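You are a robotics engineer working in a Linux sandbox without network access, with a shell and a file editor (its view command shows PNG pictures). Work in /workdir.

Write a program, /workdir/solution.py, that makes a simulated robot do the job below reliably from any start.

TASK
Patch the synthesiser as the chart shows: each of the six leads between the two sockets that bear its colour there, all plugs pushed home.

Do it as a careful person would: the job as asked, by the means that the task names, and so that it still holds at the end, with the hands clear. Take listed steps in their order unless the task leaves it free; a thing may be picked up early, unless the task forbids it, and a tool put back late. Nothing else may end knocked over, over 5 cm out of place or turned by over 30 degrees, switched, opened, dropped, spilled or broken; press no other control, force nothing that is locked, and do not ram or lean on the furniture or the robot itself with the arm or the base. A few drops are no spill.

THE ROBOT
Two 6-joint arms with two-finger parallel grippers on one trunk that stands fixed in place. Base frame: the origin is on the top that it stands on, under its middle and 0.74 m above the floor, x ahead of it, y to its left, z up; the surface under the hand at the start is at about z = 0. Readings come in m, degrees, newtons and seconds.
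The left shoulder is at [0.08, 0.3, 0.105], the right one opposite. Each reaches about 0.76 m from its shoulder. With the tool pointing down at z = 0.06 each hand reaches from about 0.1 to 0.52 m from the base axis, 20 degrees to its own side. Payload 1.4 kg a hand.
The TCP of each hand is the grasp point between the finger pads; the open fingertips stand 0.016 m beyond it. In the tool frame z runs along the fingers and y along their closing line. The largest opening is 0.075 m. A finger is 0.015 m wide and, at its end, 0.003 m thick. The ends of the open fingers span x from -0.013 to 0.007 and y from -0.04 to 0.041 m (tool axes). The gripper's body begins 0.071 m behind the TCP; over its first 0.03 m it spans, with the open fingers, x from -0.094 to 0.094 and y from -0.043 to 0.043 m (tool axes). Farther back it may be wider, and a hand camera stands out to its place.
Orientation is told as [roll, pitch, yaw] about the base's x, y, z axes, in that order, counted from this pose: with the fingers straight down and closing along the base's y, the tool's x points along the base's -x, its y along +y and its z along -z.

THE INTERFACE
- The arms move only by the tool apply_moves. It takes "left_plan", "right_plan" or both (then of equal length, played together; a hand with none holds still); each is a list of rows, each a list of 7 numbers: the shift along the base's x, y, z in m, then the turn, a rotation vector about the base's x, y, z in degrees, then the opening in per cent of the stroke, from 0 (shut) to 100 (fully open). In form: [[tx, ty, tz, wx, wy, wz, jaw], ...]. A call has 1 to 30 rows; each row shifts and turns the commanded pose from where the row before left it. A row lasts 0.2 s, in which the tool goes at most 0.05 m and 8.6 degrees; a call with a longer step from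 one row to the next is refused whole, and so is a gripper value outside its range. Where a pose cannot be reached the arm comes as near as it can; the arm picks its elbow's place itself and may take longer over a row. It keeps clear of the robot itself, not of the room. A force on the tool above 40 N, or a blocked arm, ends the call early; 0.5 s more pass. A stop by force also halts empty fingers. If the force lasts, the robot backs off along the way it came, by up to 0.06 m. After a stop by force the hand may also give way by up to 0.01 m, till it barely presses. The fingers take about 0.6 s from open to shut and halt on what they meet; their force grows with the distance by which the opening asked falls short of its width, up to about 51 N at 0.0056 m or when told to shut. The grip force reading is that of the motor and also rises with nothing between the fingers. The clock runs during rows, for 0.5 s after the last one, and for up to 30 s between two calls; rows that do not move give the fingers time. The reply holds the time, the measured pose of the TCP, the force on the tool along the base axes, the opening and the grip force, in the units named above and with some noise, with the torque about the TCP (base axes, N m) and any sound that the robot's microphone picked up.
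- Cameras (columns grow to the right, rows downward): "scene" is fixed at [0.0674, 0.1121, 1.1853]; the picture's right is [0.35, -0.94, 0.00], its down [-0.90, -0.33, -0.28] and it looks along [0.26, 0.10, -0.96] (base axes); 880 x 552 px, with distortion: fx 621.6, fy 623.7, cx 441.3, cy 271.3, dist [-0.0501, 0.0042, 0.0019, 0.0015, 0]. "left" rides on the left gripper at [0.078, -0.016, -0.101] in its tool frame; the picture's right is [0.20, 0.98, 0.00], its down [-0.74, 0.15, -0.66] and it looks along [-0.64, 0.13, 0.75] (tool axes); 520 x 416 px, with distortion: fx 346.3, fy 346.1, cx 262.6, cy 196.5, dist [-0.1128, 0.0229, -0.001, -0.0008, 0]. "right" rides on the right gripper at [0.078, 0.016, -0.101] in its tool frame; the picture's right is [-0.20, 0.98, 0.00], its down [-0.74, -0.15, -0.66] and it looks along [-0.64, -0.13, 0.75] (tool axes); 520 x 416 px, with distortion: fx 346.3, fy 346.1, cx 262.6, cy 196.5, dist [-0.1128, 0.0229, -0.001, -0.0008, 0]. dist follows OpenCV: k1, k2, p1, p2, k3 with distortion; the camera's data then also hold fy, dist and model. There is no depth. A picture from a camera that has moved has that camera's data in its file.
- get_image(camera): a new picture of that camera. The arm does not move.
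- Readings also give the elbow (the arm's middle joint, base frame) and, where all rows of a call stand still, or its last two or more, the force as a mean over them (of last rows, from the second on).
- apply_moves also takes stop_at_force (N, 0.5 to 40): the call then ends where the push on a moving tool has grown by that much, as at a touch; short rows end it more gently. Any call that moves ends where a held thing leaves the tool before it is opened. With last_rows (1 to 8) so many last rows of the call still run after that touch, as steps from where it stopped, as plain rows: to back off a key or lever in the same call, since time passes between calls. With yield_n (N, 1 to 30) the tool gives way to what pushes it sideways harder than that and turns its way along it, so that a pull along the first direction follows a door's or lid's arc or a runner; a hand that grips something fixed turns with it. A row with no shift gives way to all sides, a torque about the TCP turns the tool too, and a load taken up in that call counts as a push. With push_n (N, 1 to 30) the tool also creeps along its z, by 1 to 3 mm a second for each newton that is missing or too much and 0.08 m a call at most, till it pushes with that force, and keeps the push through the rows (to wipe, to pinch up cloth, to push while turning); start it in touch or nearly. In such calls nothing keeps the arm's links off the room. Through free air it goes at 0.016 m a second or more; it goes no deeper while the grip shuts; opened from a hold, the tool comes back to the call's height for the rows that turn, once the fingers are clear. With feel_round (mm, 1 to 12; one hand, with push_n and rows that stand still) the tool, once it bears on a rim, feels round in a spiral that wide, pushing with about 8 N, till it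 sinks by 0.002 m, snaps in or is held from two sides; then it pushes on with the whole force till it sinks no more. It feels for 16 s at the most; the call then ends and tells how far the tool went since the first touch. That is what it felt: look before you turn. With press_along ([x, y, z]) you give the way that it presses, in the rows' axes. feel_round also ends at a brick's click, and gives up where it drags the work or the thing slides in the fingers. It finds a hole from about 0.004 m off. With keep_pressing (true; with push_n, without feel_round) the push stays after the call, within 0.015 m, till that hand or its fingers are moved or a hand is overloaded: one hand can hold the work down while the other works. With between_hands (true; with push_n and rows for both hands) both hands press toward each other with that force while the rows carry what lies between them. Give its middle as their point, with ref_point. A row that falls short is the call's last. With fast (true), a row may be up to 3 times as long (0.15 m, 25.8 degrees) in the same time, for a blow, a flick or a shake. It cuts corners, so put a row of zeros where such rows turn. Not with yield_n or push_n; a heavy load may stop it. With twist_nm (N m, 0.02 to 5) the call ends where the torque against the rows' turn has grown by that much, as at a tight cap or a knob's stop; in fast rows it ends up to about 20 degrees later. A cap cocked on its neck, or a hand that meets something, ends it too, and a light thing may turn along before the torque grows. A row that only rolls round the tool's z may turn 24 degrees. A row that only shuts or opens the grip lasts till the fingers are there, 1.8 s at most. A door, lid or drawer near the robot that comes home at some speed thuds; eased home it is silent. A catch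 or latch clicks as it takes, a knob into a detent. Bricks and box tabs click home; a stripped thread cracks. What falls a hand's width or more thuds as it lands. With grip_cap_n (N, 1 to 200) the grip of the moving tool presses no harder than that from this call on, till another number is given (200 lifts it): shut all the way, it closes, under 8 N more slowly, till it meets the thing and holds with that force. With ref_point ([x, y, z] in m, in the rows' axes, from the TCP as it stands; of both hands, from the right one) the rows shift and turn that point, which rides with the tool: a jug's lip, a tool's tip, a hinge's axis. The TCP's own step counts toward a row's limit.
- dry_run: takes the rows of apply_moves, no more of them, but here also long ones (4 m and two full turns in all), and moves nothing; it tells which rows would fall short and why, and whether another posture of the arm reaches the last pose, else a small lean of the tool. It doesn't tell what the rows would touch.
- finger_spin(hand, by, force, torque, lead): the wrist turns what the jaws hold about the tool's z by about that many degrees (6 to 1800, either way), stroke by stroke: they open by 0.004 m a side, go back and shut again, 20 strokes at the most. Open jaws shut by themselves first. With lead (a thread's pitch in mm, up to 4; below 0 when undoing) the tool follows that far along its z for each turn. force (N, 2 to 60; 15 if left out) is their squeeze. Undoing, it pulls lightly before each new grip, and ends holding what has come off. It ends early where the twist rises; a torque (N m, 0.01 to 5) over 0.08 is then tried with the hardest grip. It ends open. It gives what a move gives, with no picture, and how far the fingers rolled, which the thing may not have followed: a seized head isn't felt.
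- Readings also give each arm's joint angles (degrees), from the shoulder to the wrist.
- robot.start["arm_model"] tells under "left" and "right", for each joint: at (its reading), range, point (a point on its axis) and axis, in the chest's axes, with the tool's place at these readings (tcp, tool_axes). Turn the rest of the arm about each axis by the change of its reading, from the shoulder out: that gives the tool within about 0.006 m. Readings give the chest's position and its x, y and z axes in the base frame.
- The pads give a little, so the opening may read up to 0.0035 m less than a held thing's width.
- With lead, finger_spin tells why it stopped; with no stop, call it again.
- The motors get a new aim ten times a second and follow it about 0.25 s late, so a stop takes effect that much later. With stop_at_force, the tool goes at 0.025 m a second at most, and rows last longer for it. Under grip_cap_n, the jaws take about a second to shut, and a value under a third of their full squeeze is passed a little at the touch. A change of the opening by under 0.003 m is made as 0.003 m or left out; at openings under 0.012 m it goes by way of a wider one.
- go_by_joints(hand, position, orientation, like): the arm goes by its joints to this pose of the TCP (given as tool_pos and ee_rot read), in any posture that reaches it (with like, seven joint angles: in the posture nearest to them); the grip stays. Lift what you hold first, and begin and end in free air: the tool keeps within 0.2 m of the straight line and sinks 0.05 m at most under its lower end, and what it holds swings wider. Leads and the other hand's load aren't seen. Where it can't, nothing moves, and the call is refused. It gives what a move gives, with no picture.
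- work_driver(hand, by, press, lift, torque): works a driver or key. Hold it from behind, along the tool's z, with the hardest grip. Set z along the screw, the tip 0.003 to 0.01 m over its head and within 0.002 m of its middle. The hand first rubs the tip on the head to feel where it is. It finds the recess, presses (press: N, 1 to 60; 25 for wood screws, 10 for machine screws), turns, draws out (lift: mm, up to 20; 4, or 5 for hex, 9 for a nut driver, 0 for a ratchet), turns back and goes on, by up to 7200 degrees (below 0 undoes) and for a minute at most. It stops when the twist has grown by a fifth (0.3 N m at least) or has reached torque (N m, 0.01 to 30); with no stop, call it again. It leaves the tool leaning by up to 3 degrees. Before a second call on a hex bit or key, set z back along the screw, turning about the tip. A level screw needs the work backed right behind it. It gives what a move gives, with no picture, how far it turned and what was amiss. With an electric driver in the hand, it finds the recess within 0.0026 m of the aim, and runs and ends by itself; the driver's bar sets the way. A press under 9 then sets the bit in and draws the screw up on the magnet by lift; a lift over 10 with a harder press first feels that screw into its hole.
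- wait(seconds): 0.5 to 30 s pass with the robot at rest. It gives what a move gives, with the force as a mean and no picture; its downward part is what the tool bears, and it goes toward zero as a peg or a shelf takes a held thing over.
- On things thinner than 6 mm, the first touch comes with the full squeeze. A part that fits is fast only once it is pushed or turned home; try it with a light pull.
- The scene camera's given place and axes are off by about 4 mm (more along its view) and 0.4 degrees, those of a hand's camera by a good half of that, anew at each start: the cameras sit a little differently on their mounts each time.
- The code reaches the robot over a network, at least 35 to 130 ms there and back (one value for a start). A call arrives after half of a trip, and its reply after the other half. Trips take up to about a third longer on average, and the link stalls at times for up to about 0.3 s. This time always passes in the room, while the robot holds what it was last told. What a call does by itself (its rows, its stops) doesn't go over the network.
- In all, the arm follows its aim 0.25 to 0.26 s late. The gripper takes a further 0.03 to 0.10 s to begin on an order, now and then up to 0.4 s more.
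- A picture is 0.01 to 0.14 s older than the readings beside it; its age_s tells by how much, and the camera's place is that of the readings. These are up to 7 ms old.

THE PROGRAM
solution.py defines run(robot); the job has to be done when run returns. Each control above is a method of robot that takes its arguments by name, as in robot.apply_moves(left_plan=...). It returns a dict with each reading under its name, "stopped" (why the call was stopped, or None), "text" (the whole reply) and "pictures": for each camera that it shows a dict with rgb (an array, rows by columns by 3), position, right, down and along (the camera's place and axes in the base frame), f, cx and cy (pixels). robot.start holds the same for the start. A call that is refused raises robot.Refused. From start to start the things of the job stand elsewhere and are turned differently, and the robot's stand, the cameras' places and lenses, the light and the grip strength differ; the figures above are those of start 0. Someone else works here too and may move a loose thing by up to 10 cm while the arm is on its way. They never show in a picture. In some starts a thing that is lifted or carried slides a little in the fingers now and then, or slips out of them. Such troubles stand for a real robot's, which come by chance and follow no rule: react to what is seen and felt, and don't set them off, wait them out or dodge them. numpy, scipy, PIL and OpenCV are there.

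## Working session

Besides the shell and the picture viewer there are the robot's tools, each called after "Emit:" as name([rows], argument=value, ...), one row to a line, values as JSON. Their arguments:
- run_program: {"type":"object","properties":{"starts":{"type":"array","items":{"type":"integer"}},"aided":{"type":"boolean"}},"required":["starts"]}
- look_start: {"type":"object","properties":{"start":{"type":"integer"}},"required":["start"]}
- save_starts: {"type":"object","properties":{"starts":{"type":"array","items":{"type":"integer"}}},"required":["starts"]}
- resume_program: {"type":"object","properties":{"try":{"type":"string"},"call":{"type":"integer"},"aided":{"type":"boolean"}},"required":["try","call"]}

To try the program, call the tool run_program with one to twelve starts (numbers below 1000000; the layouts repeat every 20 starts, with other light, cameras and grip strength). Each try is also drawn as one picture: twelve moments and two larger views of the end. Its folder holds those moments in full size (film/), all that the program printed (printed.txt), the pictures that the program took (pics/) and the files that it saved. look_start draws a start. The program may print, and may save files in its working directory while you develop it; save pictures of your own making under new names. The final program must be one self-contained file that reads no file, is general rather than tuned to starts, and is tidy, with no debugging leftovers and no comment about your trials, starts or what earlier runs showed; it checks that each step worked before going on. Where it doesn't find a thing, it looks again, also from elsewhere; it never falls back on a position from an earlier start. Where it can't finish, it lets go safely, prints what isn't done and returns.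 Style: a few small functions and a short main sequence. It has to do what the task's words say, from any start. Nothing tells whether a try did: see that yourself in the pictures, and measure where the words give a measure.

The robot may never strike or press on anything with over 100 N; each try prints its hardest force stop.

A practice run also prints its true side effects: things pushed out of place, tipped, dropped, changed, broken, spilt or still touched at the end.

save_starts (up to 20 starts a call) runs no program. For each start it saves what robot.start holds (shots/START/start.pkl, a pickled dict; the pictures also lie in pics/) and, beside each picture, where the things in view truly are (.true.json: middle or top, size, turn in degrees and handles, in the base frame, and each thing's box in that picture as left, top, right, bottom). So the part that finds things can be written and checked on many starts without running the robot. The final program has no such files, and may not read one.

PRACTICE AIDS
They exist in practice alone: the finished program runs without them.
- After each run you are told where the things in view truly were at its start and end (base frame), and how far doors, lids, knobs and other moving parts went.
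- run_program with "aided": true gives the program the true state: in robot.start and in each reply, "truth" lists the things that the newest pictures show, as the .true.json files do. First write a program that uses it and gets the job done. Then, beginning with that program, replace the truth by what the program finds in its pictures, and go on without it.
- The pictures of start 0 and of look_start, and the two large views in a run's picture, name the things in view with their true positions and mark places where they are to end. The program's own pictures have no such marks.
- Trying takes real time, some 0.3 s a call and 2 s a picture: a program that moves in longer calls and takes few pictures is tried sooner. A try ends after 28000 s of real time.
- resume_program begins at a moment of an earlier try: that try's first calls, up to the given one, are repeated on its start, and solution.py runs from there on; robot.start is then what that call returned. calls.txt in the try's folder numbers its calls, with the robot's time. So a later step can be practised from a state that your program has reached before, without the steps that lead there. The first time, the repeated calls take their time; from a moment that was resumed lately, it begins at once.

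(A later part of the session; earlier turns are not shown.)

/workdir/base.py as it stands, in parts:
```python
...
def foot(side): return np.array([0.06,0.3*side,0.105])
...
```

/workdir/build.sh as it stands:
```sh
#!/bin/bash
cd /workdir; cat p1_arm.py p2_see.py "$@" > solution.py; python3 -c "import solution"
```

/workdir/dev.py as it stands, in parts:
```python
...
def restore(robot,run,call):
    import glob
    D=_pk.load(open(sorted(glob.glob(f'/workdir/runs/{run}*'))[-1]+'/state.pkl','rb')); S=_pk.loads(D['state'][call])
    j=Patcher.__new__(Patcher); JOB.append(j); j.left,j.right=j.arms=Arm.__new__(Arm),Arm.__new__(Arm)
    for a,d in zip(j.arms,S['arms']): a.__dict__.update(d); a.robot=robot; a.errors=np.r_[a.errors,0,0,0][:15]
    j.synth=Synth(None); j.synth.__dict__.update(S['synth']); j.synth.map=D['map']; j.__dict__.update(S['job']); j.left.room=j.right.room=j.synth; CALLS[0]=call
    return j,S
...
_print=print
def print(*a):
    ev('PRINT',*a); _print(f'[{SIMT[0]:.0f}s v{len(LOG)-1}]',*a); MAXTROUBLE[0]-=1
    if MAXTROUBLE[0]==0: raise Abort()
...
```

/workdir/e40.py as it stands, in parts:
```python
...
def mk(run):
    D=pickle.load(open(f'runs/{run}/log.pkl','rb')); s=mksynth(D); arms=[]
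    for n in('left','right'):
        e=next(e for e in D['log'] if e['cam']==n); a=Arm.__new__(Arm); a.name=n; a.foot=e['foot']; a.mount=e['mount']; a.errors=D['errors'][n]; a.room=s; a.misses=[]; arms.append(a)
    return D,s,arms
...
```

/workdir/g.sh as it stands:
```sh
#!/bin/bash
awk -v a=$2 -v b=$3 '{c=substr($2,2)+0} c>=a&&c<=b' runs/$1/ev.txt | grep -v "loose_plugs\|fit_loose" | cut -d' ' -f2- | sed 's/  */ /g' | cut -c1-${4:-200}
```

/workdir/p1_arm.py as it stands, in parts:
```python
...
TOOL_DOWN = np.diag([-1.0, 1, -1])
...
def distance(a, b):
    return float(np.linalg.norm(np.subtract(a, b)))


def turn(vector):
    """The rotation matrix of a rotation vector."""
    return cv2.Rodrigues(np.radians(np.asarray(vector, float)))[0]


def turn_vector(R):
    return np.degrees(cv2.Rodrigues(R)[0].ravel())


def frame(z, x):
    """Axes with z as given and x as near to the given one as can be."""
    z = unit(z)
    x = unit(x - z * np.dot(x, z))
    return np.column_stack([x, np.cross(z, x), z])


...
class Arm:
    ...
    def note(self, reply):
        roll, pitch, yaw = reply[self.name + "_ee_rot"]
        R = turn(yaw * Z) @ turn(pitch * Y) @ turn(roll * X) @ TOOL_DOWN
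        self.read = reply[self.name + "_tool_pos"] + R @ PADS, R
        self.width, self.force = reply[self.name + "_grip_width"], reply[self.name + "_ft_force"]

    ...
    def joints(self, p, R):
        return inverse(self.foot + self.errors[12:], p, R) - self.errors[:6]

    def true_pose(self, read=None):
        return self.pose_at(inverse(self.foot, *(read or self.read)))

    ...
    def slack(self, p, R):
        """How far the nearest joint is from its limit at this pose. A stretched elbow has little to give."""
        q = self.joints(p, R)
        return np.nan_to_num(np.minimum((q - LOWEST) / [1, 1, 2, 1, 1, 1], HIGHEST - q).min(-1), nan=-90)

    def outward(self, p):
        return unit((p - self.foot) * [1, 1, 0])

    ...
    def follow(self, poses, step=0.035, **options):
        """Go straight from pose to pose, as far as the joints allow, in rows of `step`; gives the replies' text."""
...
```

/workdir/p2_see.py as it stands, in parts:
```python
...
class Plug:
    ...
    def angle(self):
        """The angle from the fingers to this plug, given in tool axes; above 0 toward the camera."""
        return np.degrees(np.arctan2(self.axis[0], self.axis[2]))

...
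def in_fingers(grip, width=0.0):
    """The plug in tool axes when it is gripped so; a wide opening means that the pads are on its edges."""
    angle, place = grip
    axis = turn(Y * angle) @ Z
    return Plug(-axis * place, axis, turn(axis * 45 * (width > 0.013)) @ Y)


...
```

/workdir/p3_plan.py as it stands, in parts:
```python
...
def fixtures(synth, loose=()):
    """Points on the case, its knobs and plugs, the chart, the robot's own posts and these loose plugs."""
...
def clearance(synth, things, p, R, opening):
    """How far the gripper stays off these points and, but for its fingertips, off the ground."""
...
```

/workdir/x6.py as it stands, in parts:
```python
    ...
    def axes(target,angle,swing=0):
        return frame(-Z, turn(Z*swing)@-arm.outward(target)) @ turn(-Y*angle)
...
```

View /workdir/runs/052_start16/film.png

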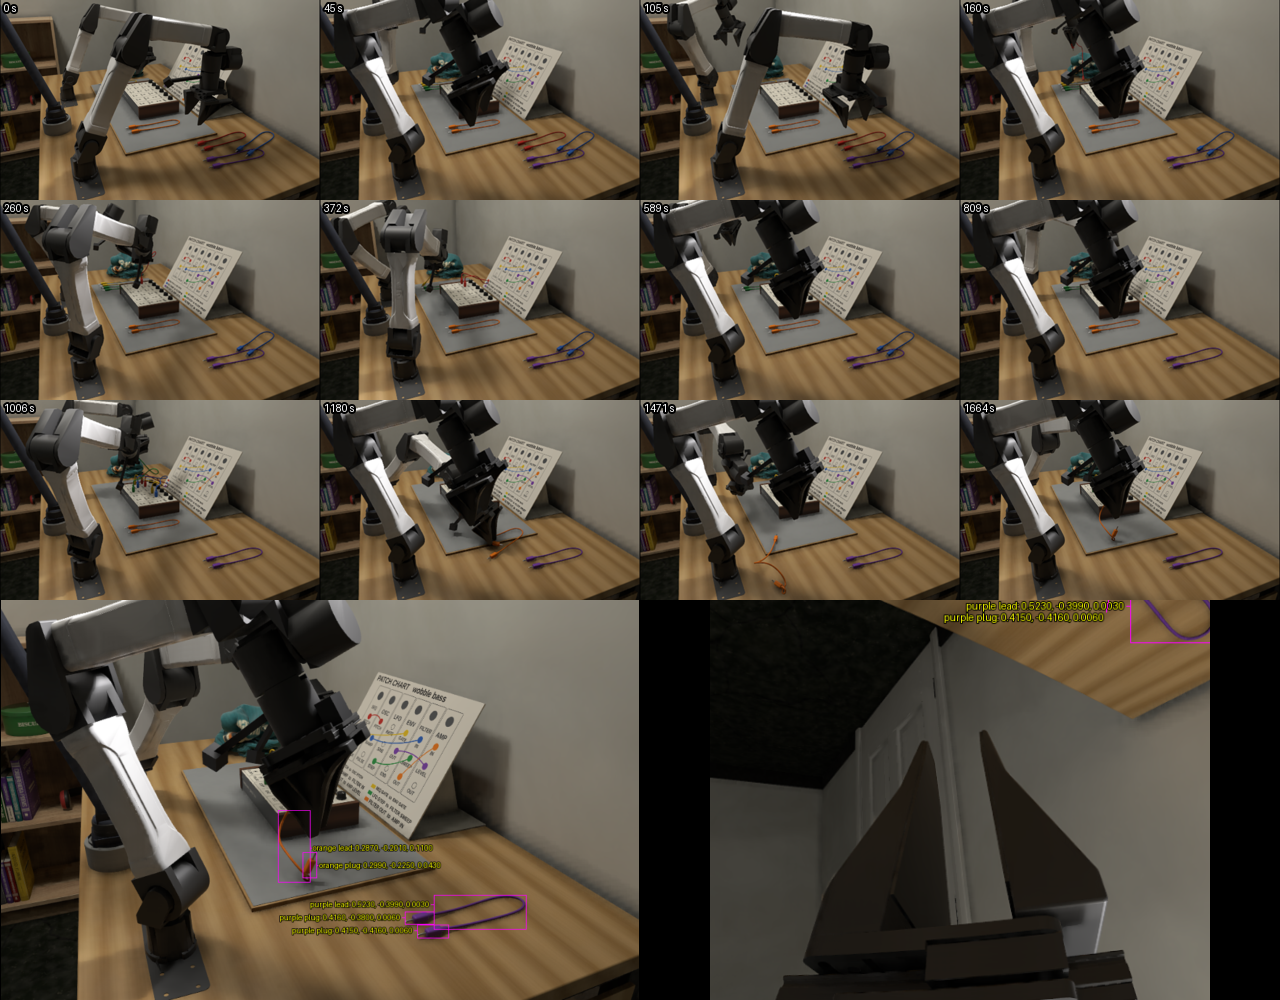

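```bash
cd /workdir && grep -n "c714\|c653" runs/052_start16/ev.txt | cut -c1-900; sed -n 706,722p runs/052_start16/calls.txt | cut -c1-300; sed -n 578,584p runs/052_start16/calls.txt | cut -c1-300;  sed -n 649,655p runs/052_start16/calls.txt | cut -c1-300; cat off.py
```

```text
294:1299/2414 c653 v147   ! stopped in row 1 (right hand): the force on the tool passed its limit at 40 N (the readings are from after the stop); the commanded pose is now the measured one ['stopped in row 1 (right hand): the force on the tool passed its limit at 40 N (the readings are from after the stop); the commanded pose is now the measured one'] [0.2178, 0.4463, 0.2337] [-1.4, -29.6, 46.0] [-0.7, 0.2, 0.5] [0.3178, -0.2992, 0.021] [25.9, -27.5, 7.3] [2.4, -1.4, 2.3]
295:1299/2414 c653 v147 PRINT Lead between sockets (5, 0) and (4, 2): the right arm stopped short.
325:1456/2666 c714 v160   ! stopped in row 18 (left hand): the force on the tool passed its limit at 200 N (the readings are from after the stop); the commanded pose is now the measured one ['heard: thud, thud', 'stopped in row 18 (left hand): the force on the tool passed its limit at 200 N (the readings are from after the stop); the commanded pose is now the measured one'] [0.2349, -0.0117, 0.1888] [-40.1, -19.0, 19.3] [-1.0, 0.4, -1.2] [0.2744, -0.3665, 0.2369] [8.7, -32.0, 4.7] [-2.4, 2.4, -5.3]
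326:1456/2666 c714 v160 PRINT Lead between sockets (5, 0) and (4, 2): the right arm stopped short.
706 1440.8 s get_image
707 1444.1 s apply_moves
708 1444.1 s get_image
709 1446.5 s apply_moves
710 1447.8 s apply_moves
711 1449.0 s apply_moves
712 1449.9 s apply_moves
713 1452.2 s apply_moves
714 1456.3 s apply_moves
715 1459.6 s apply_moves
716 1461.0 s apply_moves
717 1470.7 s apply_moves
718 1472.0 s apply_moves
719 1474.0 s apply_moves
720 1474.9 s apply_moves
721 1476.7 s apply_moves
722 1480.8 s apply_moves
578 1120.9 s apply_moves
579 1121.8 s apply_moves
580 1124.0 s apply_moves
581 1130.0 s apply_moves
582 1135.8 s apply_moves
583 1137.9 s apply_moves
584 1139.8 s apply_moves
649 1293.8 s apply_moves
650 1293.8 s get_image
651 1296.1 s apply_moves
652 1297.8 s apply_moves
653 1298.6 s apply_moves
654 1299.3 s apply_moves
655 1301.1 s apply_moves
import time,sys
exec(open('/workdir/p1_arm.py').read()); exec(open('/workdir/p2_see.py').read())
import tools as T
np.set_printoptions(precision=4,suppress=True,linewidth=200)
def mkview(e,D=None):
    a=Arm.__new__(Arm); a.name=e['cam']; a.foot=e['foot']; a.mount=e['mount']; a.width=e['width']
    a.errors=D['errors'][a.name] if D else e['errors']; a.white=D['white'][a.name] if D else e['white']
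    a.errors=np.r_[a.errors,0,0,0][:15]
    v=View(a,e['pic']); v.truth=e['truth']; return v
def mksynth(D):
    s=Synth(D['origin']); s.axes=D['axes']; s.map=D['map']; s.colours=list(D.get('colours',[])); return s
def cname(c):
    h=np.angle(c,deg=True)%360
    return min({'red':28,'orange':54,'yellow':79,'green':170,'blue':245,'purple':305}.items(),key=lambda kv:abs(kv[1]-h))[0]
def draw(view,plugs,im=None,f=1):
    im=np.clip(255*(np.clip(view.rgb,0,255)/255)**0.7,0,255).astype(np.uint8) if im is None else im
    if f!=1: im=T.small(im,f)
    for p in plugs:
        for part in p.parts():
            h=cv2.convexHull((((view.pixels(part)+0.5)*f-0.5)*16).astype(np.int32)); cv2.polylines(im,[h],True,(255,255,255),1,cv2.LINE_AA,4)
        cv2.circle(im,tuple(((view.pixels(p.tip)+0.5)*f-0.5).astype(int).tolist()),2,(255,0,255),-1)
    return im
COL={n:complex(m*np.exp(1j*np.radians(h))) for n,h,m in (('red',32,.47),('orange',56,.43),('yellow',80,.39),('green',165,.32),('blue',-108,.38),('purple',-62,.27))}
```

```bash
cd /workdir && cat v.py && python3 v.py 052_start16 155-162 4 0.75; ls runs/052_start16/film
```

```text
import sys
from off import *
# v.py run idx,idx,a-b cols scale [crop x0,y0,x1,y1]
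D=T.devlog(*[int(a) if i else a for i,a in enumerate(sys.argv[1].split(":"))]); idx=[]
for w in sys.argv[2].split(','):
    a=w.split('-'); idx+=range(int(a[0]),int(a[-1])+1)
ims=[]; f=float(sys.argv[4])
for i in idx:
    e=D['log'][i]; v=mkview(e); ps=[]
    if 'held' in e:
        v.place,v.axes=e['pose']; ps=[Plug(e['held'][0],e['held'][1][:,2],e['held'][1][:,1]).carried(*v.tool())]
    im=draw(v,ps if f>1 else [],f=f)
    if len(sys.argv)>5:
        c=[int(int(x)*f) for x in sys.argv[5].split(',')]; im=im[c[1]:c[3],c[0]:c[2]]
    ims.append(T.label(im,i))
T.save('s',T.grid(ims,int(sys.argv[3])))
00_0s.png
01_45s.png
02_105s.png
03_160s.png
04_260s.png
05_372s.png
06_589s.png
07_809s.png
08_1006s.png
09_1180s.png
10_1471s.png
11_1664s.png
```

View /workdir/tmp/s.png

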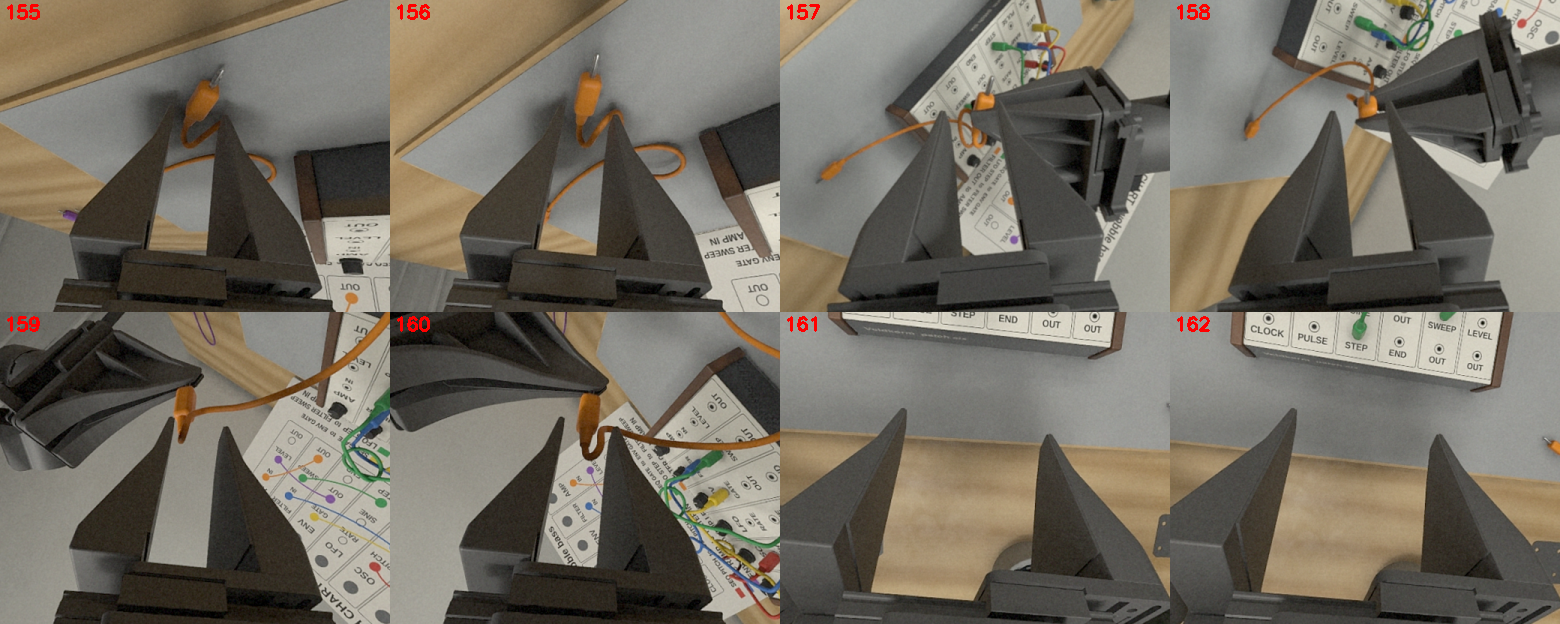

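View /workdir/runs/052_start16/film/10_1471s.png

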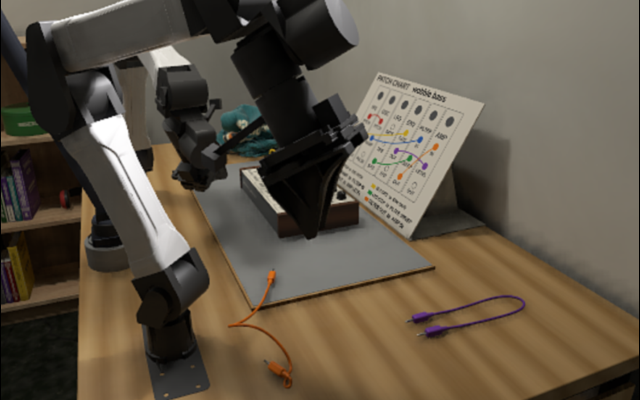

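```bash
cd /workdir && cat > e50.py <<'EOF'
from e40 import *
D,s,arms=mk('052_start16'); L,Rr=arms
print(s.origin,turn_vector(s.axes),L.foot,L.errors)
for so in [(0,0),(1,0),(0,1),(3,0),(4,0),(1,1),(2,2),(4,1)]: s.plugged[so]=1
things=fixtures(s)
for socket in [(5,0),(5,1),(4,2)]:
  target=s.socket(socket); print(socket,target,distance(target[:2],L.foot[:2]))
  for ang in (16,22,28):
    held=in_fingers((ang,0.001))
    for swing in range(-90,91,15):
        R=frame(-s.axes[:,2],turn(Z*swing)@-L.outward(target))@turn(-Y*held.angle())
        poses=[(target+Z*z-R@held.tip,R) for z in (-0.014,0.015,0.045)]
        if abs(swing)<=30: print(ang,swing,[round(float(L.slack(*p)),1) for p in poses],[round(clearance(s,things,*p,0.022)*1000) for p in poses],L.joints(*poses[0]).round(),L.joints(*poses[2]).round())
EOF
python3 e50.py
```

```text
[0.368  0.0897 0.061 ] [0.0384 0.4414 0.2021] [0.0601 0.3001 0.1048] [ 0.0851  0.2944 -0.0006 -0.7194  0.9513  0.7321 -0.1378 -0.0608  0.0129 -0.0001 -0.0003  0.0006 -0.0035 -0.0038  0.0019]
(5, 0) [ 0.4044 -0.0252  0.0606] 0.4736959319256443
16 -30 [11.0, 5.9, -4.4] [18, 23, 41] [-42.  43. -36.  70.  -9.  29.] [-42.  52. -67.  91.  -9.  29.]
16 -15 [11.8, 6.9, -1.6] [16, 25, 36] [-42.  42. -34.  68.  -6.  15.] [-42.  49. -61.  87.  -6.  15.]
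16 0 [12.1, 7.3, -0.8] [9, 19, 29] [-43.  42. -34.  67.  -1.  -0.] [-43.  49. -60.  86.  -1.  -0.]
16 15 [11.9, 7.0, -1.5] [14, 20, 24] [-43.  42. -34.  67.   3. -15.] [-43.  49. -61.  87.   3. -15.]
16 30 [11.1, 6.0, -3.9] [18, 24, 28] [-43.  43. -36.  70.   7. -29.] [-43.  52. -66.  91.   7. -29.]
22 -30 [17.1, 13.2, 7.9] [16, 23, 39] [-41.  36. -24.  60. -13.  30.] [-41.  39. -42.  75. -13.  30.]
22 -15 [18.4, 14.7, 9.8] [12, 25, 38] [-42.  35. -21.  56.  -7.  15.] [-42.  37. -38.  71.  -7.  15.]
22 0 [18.9, 15.2, 10.4] [6, 18, 31] [-43.  34. -20.  55.  -1.  -0.] [-43.  36. -37.  70.  -1.  -0.]
22 15 [18.5, 14.8, 9.9] [13, 20, 24] [-44.  35. -21.  56.   4. -15.] [-44.  37. -38.  71.   4. -15.]
22 30 [17.2, 13.4, 8.1] [16, 24, 28] [-44.  36. -24.  59.  10. -30.] [-44.  39. -42.  75.  10. -30.]
28 -30 [22.2, 18.9, 14.7] [11, 22, 38] [-40.  31. -14.  50. -16.  30.] [-40.  32. -29.  64. -16.  30.]
28 -15 [23.9, 20.8, 16.8] [7, 23, 39] [-41.  29. -10.  45.  -9.  15.] [-41.  29. -24.  59.  -9.  15.]
28 0 [24.5, 21.4, 17.5] [4, 17, 32] [-43.  28.  -9.  44.  -2.  -0.] [-43.  28. -23.  57.  -2.  -0.]
28 15 [24.0, 20.9, 16.9] [13, 20, 24] [-44.  28. -10.  45.   6. -15.] [-44.  29. -24.  59.   6. -15.]
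28 30 [22.4, 19.1, 15.0] [13, 24, 28] [-46.  30. -13.  49.  13. -30.] [-46.  31. -28.  63.  13. -30.]
(5, 1) [ 0.3684 -0.0253  0.0609] 0.44830287339928976
16 -30 [17.3, 13.4, 6.5] [17, 26, 33] [-45.  35. -23.  65.  -9.  29.] [-45.  38. -42.  80.  -9.  29.]
16 -15 [18.0, 14.2, 9.0] [16, 28, 33] [-46.  35. -22.  63.  -6.  15.] [-46.  37. -40.  78.  -6.  15.]
16 0 [18.2, 14.5, 9.4] [10, 21, 30] [-46.  34. -22.  62.  -1.  -0.] [-46.  37. -39.  77.  -1.  -0.]
16 15 [18.0, 14.2, 9.1] [12, 19, 23] [-46.  35. -22.  63.   3. -15.] [-46.  37. -40.  78.   3. -15.]
16 30 [17.4, 13.5, 6.8] [16, 23, 27] [-46.  35. -23.  65.   7. -29.] [-46.  38. -42.  80.   7. -29.]
22 -30 [22.2, 18.9, 14.6] [16, 25, 35] [-44.  30. -14.  56. -13.  30.] [-44.  31. -29.  70. -13.  30.]
22 -15 [23.4, 20.1, 16.0] [13, 26, 33] [-45.  28. -11.  53.  -7.  15.] [-45.  29. -26.  67.  -7.  15.]
22 0 [23.8, 20.5, 16.5] [6, 20, 32] [-46.  28. -10.  51.  -2.  -0.] [-46.  29. -25.  65.  -2.  -0.]
22 15 [23.4, 20.2, 16.0] [12, 19, 24] [-47.  28. -11.  52.   4. -15.] [-47.  29. -26.  66.   4. -15.]
22 30 [22.4, 19.0, 14.7] [15, 23, 27] [-48.  29. -13.  55.  10. -30.] [-48.  31. -29.  70.  10. -30.]
28 -30 [26.6, 23.6, 19.9] [10, 24, 37] [-43.  25.  -5.  47. -16.  30.] [-43.  25. -18.  61. -16.  30.]
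28 -15 [28.2, 25.2, 21.6] [8, 24, 33] [-44.  23.  -2.  43.  -9.  15.] [-44.  22. -15.  56.  -9.  15.]
28 0 [28.7, 25.8, 22.2] [3, 18, 34] [-46.  22.  -1.  41.  -2.  -0.] [-46.  22. -14.  55.  -2.  -0.]
28 15 [28.3, 25.3, 21.7] [11, 19, 26] [-47.  23.  -1.  43.   6. -15.] [-47.  22. -15.  56.   6. -15.]
28 30 [26.8, 23.8, 20.1] [17, 23, 27] [-49.  24.  -4.  47.  13. -30.] [-49.  24. -18.  60.  13. -30.]
(4, 2) [0.3323 0.0205 0.0612] 0.39016833112975396
16 -30 [27.9, 22.5, 15.5] [11, 14, 26] [-44.  21.  -2.  58.  -9.  30.] [-44.  22. -16.  72.  -9.  30.]
16 -15 [28.4, 24.5, 17.5] [8, 15, 29] [-45.  21.  -1.  56.  -6.  15.] [-45.  21. -15.  69.  -6.  15.]
16 0 [28.5, 25.3, 18.2] [7, 16, 31] [-45.  20.  -1.  55.  -1.   0.] [-45.  21. -15.  69.  -1.   0.]
16 15 [28.4, 24.7, 17.6] [13, 18, 33] [-45.  21.  -1.  56.   3. -15.] [-45.  21. -15.  69.   3. -15.]
16 30 [27.9, 22.8, 15.8] [17, 19, 34] [-45.  21.  -2.  58.   7. -29.] [-45.  21. -16.  71.   7. -29.]
22 -30 [31.5, 28.6, 23.1] [11, 14, 26] [-43.  16.   5.  51. -13.  30.] [-43.  16.  -8.  64. -13.  30.]
22 -15 [32.4, 29.5, 26.0] [9, 15, 29] [-44.  15.   7.  48.  -8.  15.] [-44.  15.  -6.  61.  -8.  15.]
22 0 [32.8, 29.8, 26.4] [11, 16, 32] [-45.  15.   8.  46.  -2.   0.] [-45.  14.  -5.  60.  -2.   0.]
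22 15 [32.5, 29.6, 26.1] [16, 20, 34] [-46.  15.   7.  47.   4. -15.] [-46.  15.  -6.  61.   4. -15.]
22 30 [31.7, 28.7, 23.5] [18, 21, 36] [-47.  16.   5.  50.  10. -30.] [-47.  16.  -8.  63.  10. -30.]
28 -30 [35.0, 32.2, 28.8] [12, 14, 25] [-41.  12.  12.  43. -17.  31.] [-41.  11.  -0.  56. -17.  31.]
28 -15 [36.3, 33.5, 30.2] [10, 15, 29] [-43.  10.  15.  39. -10.  15.] [-43.   9.   2.  52. -10.  15.]
28 0 [35.4, 34.0, 30.7] [12, 16, 33] [-45.   9.  16.  38.  -2.   0.] [-45.   8.   3.  51.  -2.   0.]
28 15 [36.2, 33.6, 30.3] [16, 21, 36] [-47.  10.  15.  39.   6. -15.] [-47.   9.   3.  52.   6. -15.]
28 30 [35.2, 32.4, 29.0] [18, 23, 37] [-48.  12.  12.  43.  13. -30.] [-48.  11.   0.  56.  13. -30.]
```

```bash
cd /workdir
cat > x12.py <<'EOF'
def _exp(robot):
    job,S=restore(robot,'052_start16',655)
    for a in job.arms: a.note(robot.start); a.aim=a.read
    job.left.opening=0; job.right.opening=0.021
    def pics(n):
        for c in n: robot.get_image(camera=c)
    pics(['scene','left','right'])
    arm=job.right; p=np.array([0.22,-0.45,0.22])
    way=arm.way(p,turn(Z*-45)@turn(-Y*30)@TOOL_DOWN,0.16)
    _print(len(way),arm.true_pose()[0],arm.joints(*arm.true_pose()).round())
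    for i in range(0,len(way),3):
        try: arm.follow(way[i:i+3])
        except Trouble as t: _print(t)
        l=robot.last; _print(i,l['right_tool_pos'],l['right_ft_force'],l['left_tool_pos'],l['left_ft_force'],l['left_grip_width'])
        pics(['scene'])
_run=_exp
EOF
./build.sh p3_plan.py p4_job.py dev.py x12.py
```

```text
(no output)
```

Emit:
resume_program(try="052_start16", call=713, aided=true)

```text
start 16: the program ran to its end; ended at 1464 s after 13 calls; force stops 1, the hardest at 40 N; side effects: patch lead orange b is still touched; patch lead orange is still touched; picture: runs/053_start16/film.png
truly, at the start (base frame, m): red lead middle [0.545, -0.299, 0.003]; red plug middle [0.436, -0.293, 0.006], turned 96.0 degrees; red plug middle [0.44, -0.327, 0.006], turned 96.0 degrees; yellow lead middle [0.36, 0.4, 0.012]; blue lead middle [0.644, -0.352, 0.003]; blue plug middle [0.536, -0.371, 0.006], turned 110.0 degrees; blue plug middle [0.549, -0.404, 0.006], turned 108.0 degrees; green lead middle [0.36, 0.33, 0.012]; purple lead middle [0.523, -0.403, 0.003]; purple plug middle [0.417, -0.381, 0.006], turned 87.0 degrees; purple plug middle [0.415, -0.416, 0.006], turned 87.0 degrees; orange lead middle [0.36, -0.13, 0.012]; orange plug middle [0.253, -0.113, 0.015], turned 90.0 degrees; orange plug middle [0.253, -0.147, 0.015], turned 90.0 degrees; patch tempo knob middle [0.449, 0.205, 0.068], turned to 60.0 degrees (shut 0.0, open 270.0); patch tune knob middle [0.449, 0.159, 0.068], turned to 91.0 degrees (shut 0.0, open 270.0)
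truly, at the end (base frame, m): red lead middle [0.466, 0.177, 0.082]; red plug middle [0.405, 0.204, 0.072], turned 163.0 degrees; red plug middle [0.405, 0.158, 0.072], turned 155.0 degrees; yellow lead middle [0.428, 0.129, 0.093]; yellow plug middle [0.404, 0.066, 0.072], turned 148.0 degrees; blue lead middle [0.438, 0.103, 0.106]; blue plug middle [0.405, 0.02, 0.072], turned 133.0 degrees; blue plug middle [0.369, 0.158, 0.072], turned -121.0 degrees; green lead middle [0.396, 0.053, 0.119]; green plug middle [0.332, 0.112, 0.072], turned 55.0 degrees; green plug middle [0.368, 0.02, 0.072], turned -118.0 degrees; purple lead middle [0.523, -0.399, 0.003]; purple plug middle [0.416, -0.38, 0.006], turned 90.0 degrees; purple plug middle [0.415, -0.416, 0.006], turned 87.0 degrees; orange lead middle [0.233, -0.043, 0.142]; orange plug middle [0.282, -0.124, 0.024], turned 176.0 degrees
truly, parts that move: patch tempo knob turns from 0 (shut) to 270 (open) degrees: 60 at the start, 60 to 60 on the way, 60 at the end; patch tune knob turns from 0 (shut) to 270 (open) degrees: 91 at the start, 91 to 91 on the way, 91 at the end; patch rate knob turns from 0 (shut) to 270 (open) degrees: 122 at the start, 122 to 122 on the way, 122 at the end; patch decay knob turns from 0 (shut) to 270 (open) degrees: 153 at the start, 153 to 153 on the way, 153 at the end; patch volume knob turns from 0 (shut) to 270 (open) degrees: 215 at the start, 215 to 215 on the way, 215 at the end; patch tone knob turns from 0 (shut) to 270 (open) degrees: 184 at the start, 184 to 184 on the way, 184 at the end
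15 [ 0.2605 -0.1437  0.2234] [ -1. -21.  25.  82.  73. -97.]
0 [0.2828, -0.2186, 0.2331] [3.2, -5.1, 2.9] [0.24, -0.0453, 0.233] [-1.6, 0.9, -1.5] 0.0118
3 [0.2905, -0.2844, 0.2345] [-1.1, 0.6, -1.3] [0.2398, -0.0454, 0.2331] [0.7, 5.4, -7.1] 0.0118
6 [0.2802, -0.3477, 0.2356] [2.3, -3.2, 4.5] [0.2401, -0.0457, 0.2335] [2.1, -1.0, -0.3] 0.0118
9 [0.2534, -0.4044, 0.2375] [2.0, 0.4, 1.6] [0.2407, -0.0457, 0.2335] [0.9, 0.4, 5.1] 0.0118
12 [0.2134, -0.4488, 0.2377] [0.4, -1.5, 1.5] [0.2408, -0.0461, 0.234] [-0.7, 0.7, -0.2] 0.0111
plugged 8 views 0 calls 668 real 2439
```

```bash
cd /workdir; ls runs/053_start16/pics | tail -12; cat sh.py; tail -16 runs/053_start16/calls.txt
```

```text
775_right.json
775_right.png
777_scene.json
777_scene.png
779_scene.json
779_scene.png
781_scene.json
781_scene.png
783_scene.json
783_scene.png
785_scene.json
785_scene.png
import sys,glob
from tools import *
# sh.py rundir pattern cols scale [from to]
run=sorted(glob.glob(f'/workdir/runs/{sys.argv[1]}*'))[-1]
ps=sorted(glob.glob(f'{run}/{sys.argv[2]}'))
if len(sys.argv)>5: ps=ps[int(sys.argv[5]):int(sys.argv[6])]
sheet(ps,int(sys.argv[3]),'s',float(sys.argv[4])); print(len(ps))
711 1449.0 s apply_moves
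712 1449.9 s apply_moves
713 1452.2 s apply_moves
714 1452.2 s get_image
715 1452.3 s get_image
716 1452.4 s get_image
717 1454.6 s apply_moves
718 1454.6 s get_image
719 1457.0 s apply_moves
720 1457.0 s get_image
721 1459.4 s apply_moves
722 1459.4 s get_image
723 1461.8 s apply_moves
724 1461.9 s get_image
725 1464.2 s apply_moves
726 1464.3 s get_image
```

```bash
cd /workdir && python3 sh.py 053_start16 'pics/7[78]*.png' 3 0.75
```

```text
8
```

View /workdir/tmp/s.png

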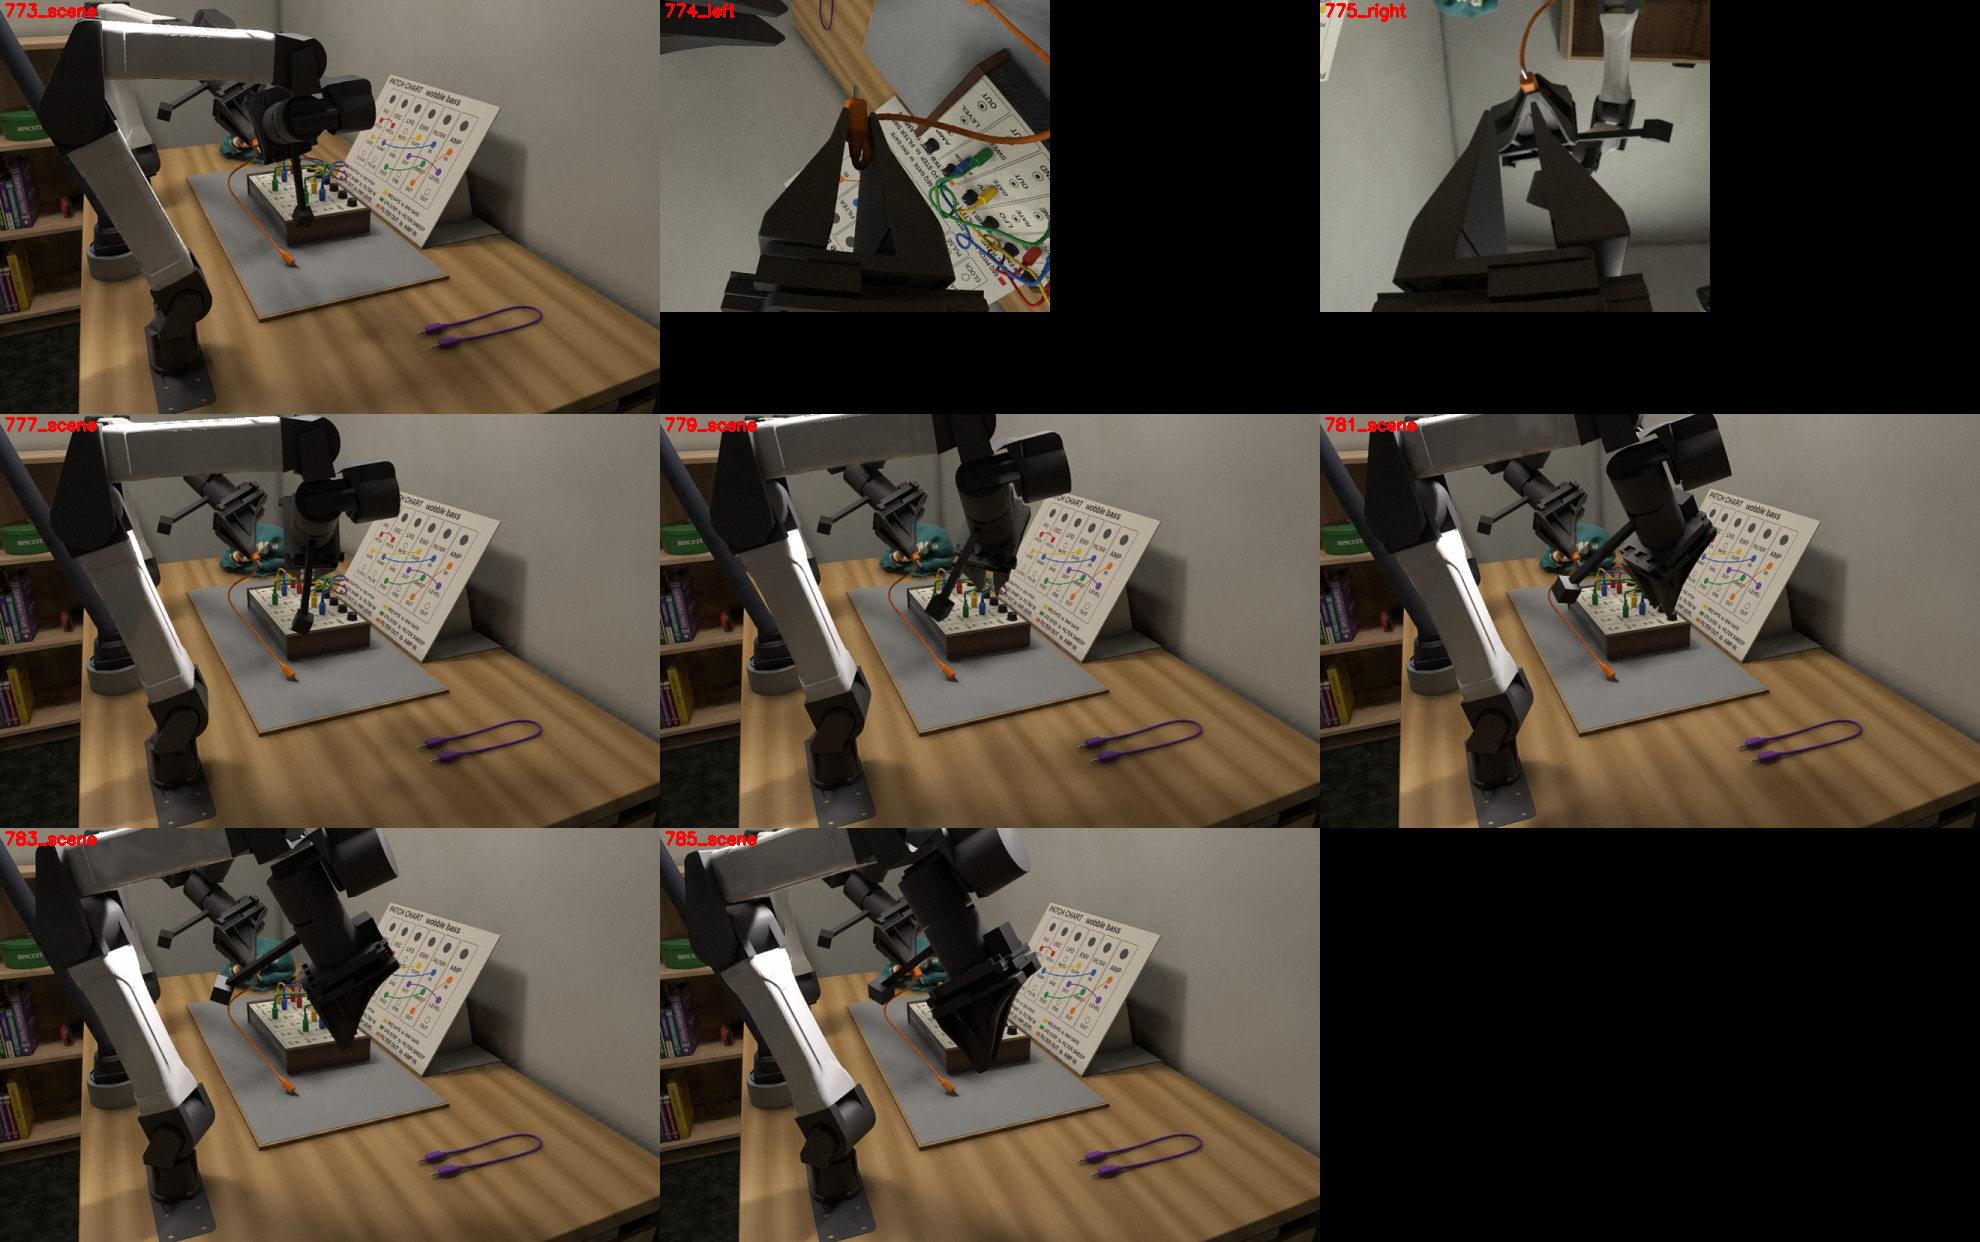

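```bash
cd /workdir
cat runs/05[02]_start*/ev.txt | grep " grip " | awk '{print $5,$6}' | sort | uniq -c | awk '{printf "%s:%s x%s; ",$2,$3,$1}'; echo; grep -H "  ! " runs/05[02]_start*/ev.txt | grep -v "heard: snap'\]" | cut -c6-200 | sed 's/ev.txt://'
```

```text
left:w0.0107 x1; left:w0.0108 x15; left:w0.0109 x78; left:w0.011 x59; left:w0.0111 x40; left:w0.0112 x132; left:w0.0113 x5; left:w0.0114 x1; left:w0.0115 x1; left:w0.0118 x1; left:w0.012 x1; left:w0.0121 x1; left:w0.0125 x1; left:w0.0143 x1; left:w0.0144 x2; left:w0.0145 x1; left:w0.0146 x1; left:w0.0147 x1; left:w0.0148 x2; left:w0.0151 x3; left:w0.0152 x7; left:w0.0154 x3; left:w0.0155 x4; left:w0.0156 x2; left:w0.0158 x2; left:w0.0159 x1; right:w0.0 x5; right:w0.0018 x4; right:w0.0019 x67; right:w0.002 x52; right:w0.0021 x7; right:w0.0022 x50; right:w0.0023 x9; right:w0.0024 x6; right:w0.0025 x2; right:w0.0026 x3; right:w0.0027 x2; right:w0.0029 x1; right:w0.003 x2; right:w0.0031 x1; right:w0.0032 x2; right:w0.0034 x1; right:w0.0036 x1; right:w0.0041 x1; right:w0.0064 x1; right:w0.0068 x2; right:w0.0099 x1; right:w0.01 x1; right:w0.0102 x1; right:w0.0104 x3; right:w0.0105 x1; right:w0.0106 x2; right:w0.0108 x18; right:w0.0109 x6; right:w0.011 x2; right:w0.0111 x1; right:w0.0112 x1; 
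050_start10/744/1367 c401 v69   ! stopped in row 3 (left hand): the force on the tool passed its limit at 40 N (the readings are from after the stop); the commanded pose is now the measure
050_start10/1306/2347 c675 v129   ! None ['left hand out of reach, approached as far as the arm can: row 2 (row 2: joint 4 at its end (1 is at the shoulder); short by 0.006 m and 2.0 degre
050_start10/2103/3643 c1007 v202   ! None ['heard: pop']
050_start12/1677/2969 c811 v191   ! stopped in row 3 (left hand): the force on the tool passed its limit at 40 N (the readings are from after the stop); the commanded pose is now the measu
050_start12/1679/2973 c812 v191   ! None ['heard: pop']
050_start7/1617/2987 c791 v208   ! stopped in row 3 (left hand): the force on the tool passed its limit at 40 N (the readings are from after the stop); the commanded pose is now the measur
050_start7/1629/3021 c793 v208   ! None ['heard: pop']
052_start13/997/1908 c520 v138   ! stopped in row 3 (left hand): the force on the tool passed its limit at 40 N (the readings are from after the stop); the commanded pose is now the measur
052_start13/1158/2184 c591 v154   ! stopped in row 13 (right hand): the arm was blocked (hand on the other arm); the commanded pose is now the measured one ['stopped in row 13 (right hand)
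052_start16/1138/2204 c583 v132   ! None ['heard: thud']
052_start16/1299/2414 c653 v147   ! stopped in row 1 (right hand): the force on the tool passed its limit at 40 N (the readings are from after the stop); the commanded pose is now the meas
052_start16/1456/2666 c714 v160   ! stopped in row 18 (left hand): the force on the tool passed its limit at 200 N (the readings are from after the stop); the commanded pose is now the mea
052_start16/1589/2866 c767 v170   ! None ['heard: thud']
052_start19/1051/1939 c524 v135   ! None ['right hand out of reach, approached as far as the arm can: row 4 (row 4: the arm would meet the other arm; short by 0.024 m and 2.0 degrees)']
052_start19/1661/3040 c813 v205   ! stopped in row 3 (left hand): the force on the tool passed its limit at 40 N (the readings are from after the stop); the commanded pose is now the measu
052_start19/1662/3045 c814 v205   ! None ['heard: pop']
```

```bash
cd /workdir && grep -H PRINT runs/052_start*/ev.txt | cut -c6-200; grep -h "let_go" -B1 runs/052_start*/ev.txt | grep gap_under | awk '{print $(NF-1),$NF}' | sort | uniq -c | awk '{printf "%s/%s x%s; ",$2,$3,$1}'
```

```text
052_start16/ev.txt:1136/2200 c582 v132 PRINT Lead between sockets (5, 0) and (4, 2): the socket is out of reach.
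052_start16/ev.txt:1243/2352 c626 v140 PRINT Lead between sockets (5, 0) and (4, 2): the socket is out of reach.
052_start16/ev.txt:1299/2414 c653 v147 PRINT Lead between sockets (5, 0) and (4, 2): the right arm stopped short.
052_start16/ev.txt:1456/2666 c714 v160 PRINT Lead between sockets (5, 0) and (4, 2): the right arm stopped short.
052_start16/ev.txt:1588/2865 c766 v170 PRINT Lead between sockets (5, 0) and (4, 2): the socket is out of reach.
052_start16/ev.txt:1664/2964 c795 v176 PRINT Lead between sockets (5, 0) and (4, 2): the socket is out of reach.
052_start19/ev.txt:1242/2230 c613 v159 PRINT Lead between sockets (5, 0) and (4, 2): the plug does not lie as it seemed to.
052_start19/ev.txt:1285/2265 c627 v163 PRINT Lead between sockets (5, 0) and (4, 2): the plug does not lie as it seemed to.
052_start19/ev.txt:1661/3040 c813 v205 PRINT Lead between sockets (5, 1) and (3, 1): the left arm stopped short.
052_start8/ev.txt:419/628 c186 v55 PRINT Lead between sockets (0, 1) and (3, 0): the left hand cannot reach [0.261 0.236 0.206].
0)/1.0 x1; 0)/1.5 x4; 0)/2.0 x2; 0.5/T0 x9; 1.0/T0 x37; 1.5/T0 x26; 2)/0.5 x1; 2)/1.0 x2; 2)/1.5 x1; 2)/2.0 x1; 2.0/T0 x20; 2.5/T0 x2; 2.5/T1 x2; 3.5/T0 x1; 4.0/T0 x1; 
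```

```bash
cd /workdir && ./g.sh 052_start13 575 600 220; grep "c591 " runs/052_start13/ev.txt | grep -o "\] \[.*"; echo; ./g.sh 052_start19 505 530 220; echo;  ./g.sh 052_start19 800 825 250; grep "c813 " runs/052_start19/ev.txt | cut -c200-700; echo; ./g.sh 052_start8 168 190 220
```

```text
c576 v150 rock 19 -15.0: -16.1/17 -15.7/20 -15.6/21 -16.2/16 False
c580 v151 gap_under (4, 1) 1.0 T0
c580 v151 let_go 1.0
c580 v151 plug_in ===== green (4, 1)
c580 v151 ----- start orange
c591 v154 ! stopped in row 13 (right hand): the arm was blocked (hand on the other arm); the commanded pose is now the measured one ['stopped in row 13 (right hand): the arm was blocked (hand on the other arm); the comma
c592 v155 measure REJECT [361. 820. 13.] h69 d25
] [0.1902, 0.494, 0.2567] [13.6, -38.8, 40.8] [-0.5, 0.3, -1.4] [0.2153, 0.4278, 0.2882] [93.5, 25.4, -20.4] [-1.6, -3.5, -1.1]

c506 v133 held_plug T1/z85 green [-0.2 0.8 -1. ] tip(4, 1)[-1.8 0.4 1. ] sw15
c507 v133 rock 14 1.8: -6.0/8 False
c510 v133 ! None ['heard: snap']
c510 v133 rock 19 -6.0: -8.6/14 -9.3/15 -13.4/13 True
c514 v133 rock 19 -13.4: -13.1/10 -13.3/15 -13.9/18 -14.4/14 False
c518 v134 gap_under (4, 1) 1.5 T0
c518 v134 let_go 1.5
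c518 v134 plug_in ===== green (4, 1)
c518 v134 ----- start orange
c524 v135 ! None ['right hand out of reach, approached as far as the arm can: row 4 (row 4: the arm would meet the other arm; short by 0.024 m and 2.0 degrees)']

c801 v202 held_plug T1/z91 purple [1.7 0.6 0.4] tip(3, 1)[-4.6 1.2 8.7] sw15
c803 v203 held_plug T1/z91 purple [1.7 0.6 0.4] tip(3, 1)[-2.1 -0.3 8.4] sw15
c805 v204 held_plug T1/z87 purple [1.7 0.6 0.4] tip(3, 1)[0. 0.2 4.1] sw15
c807 v205 held_plug T1/z85 purple [1.7 0.6 0.4] tip(3, 1)[-1.1 1. 2.1] sw15
c808 v205 rock 14 2.3: -4.7/6 False
c810 v205 ! None ['heard: snap']
c810 v205 rock 19 -4.7: -7.9/12 -10.9/17 True
c813 v205 ! stopped in row 3 (left hand): the force on the tool passed its limit at 40 N (the readings are from after the stop); the commanded pose is now the measured one ['stopped in row 3 (left hand): the force on the tool passed its limit at 40 N
c813 v205 PRINT Lead between sockets (5, 1) and (3, 1): the left arm stopped short.
c814 v205 ! None ['heard: pop']
c818 v205 lay left a16 at [203. 172. 32.]
c818 v205 ----- start purple
c823 v207 measure ok [232. 178. 20.] h177 d11
w 3 (left hand): the force on the tool passed its limit at 40 N (the readings are from after the stop); the commanded pose is now the measured one'] [0.3281, 0.1063, 0.0938] [-3.9, -19.7, -16.5] [0.2, -1.1, 0.7] [0.2126, -0.4526, 0.2382] [0.6, -33.7, -45.2] [0.9, 0.5, -0.4]


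c169 v53 refit lL d[-0.7 0.4 -2.7] t2 m0.86 [203. 433. 16.] h-180 d-4 err[-2. -0. 1.] T90/180 q[37 -7 39 56 -1 40]
c172 v53 grip left w0.0109
c173 v53 take left a90 l0 w0.0109
c173 v53 best_meetings span315 [250. 200. 170.] h-151 d10 [250. 200. 170.] h-109 d45
c177 v54 refit rH d[4.9 0.3 0. ] t1 m0.90 [248. 204. 175.] h-151 d11 err[ 2. -1. -4.] T77/201 q[ 54 25 -17 41 43 38]
c179 v55 refit rH d[1.6 0.6 0.1] t1 m0.91 [248. 206. 176.] h-150 d12 err[ 3. -1. -4.] T77/201 q[65 3 25 -9 11 58]
c182 v55 grip right w0.002
c186 v55 PRINT Lead between sockets (0, 1) and (3, 0): the left hand cannot reach [0.261 0.236 0.206].
```

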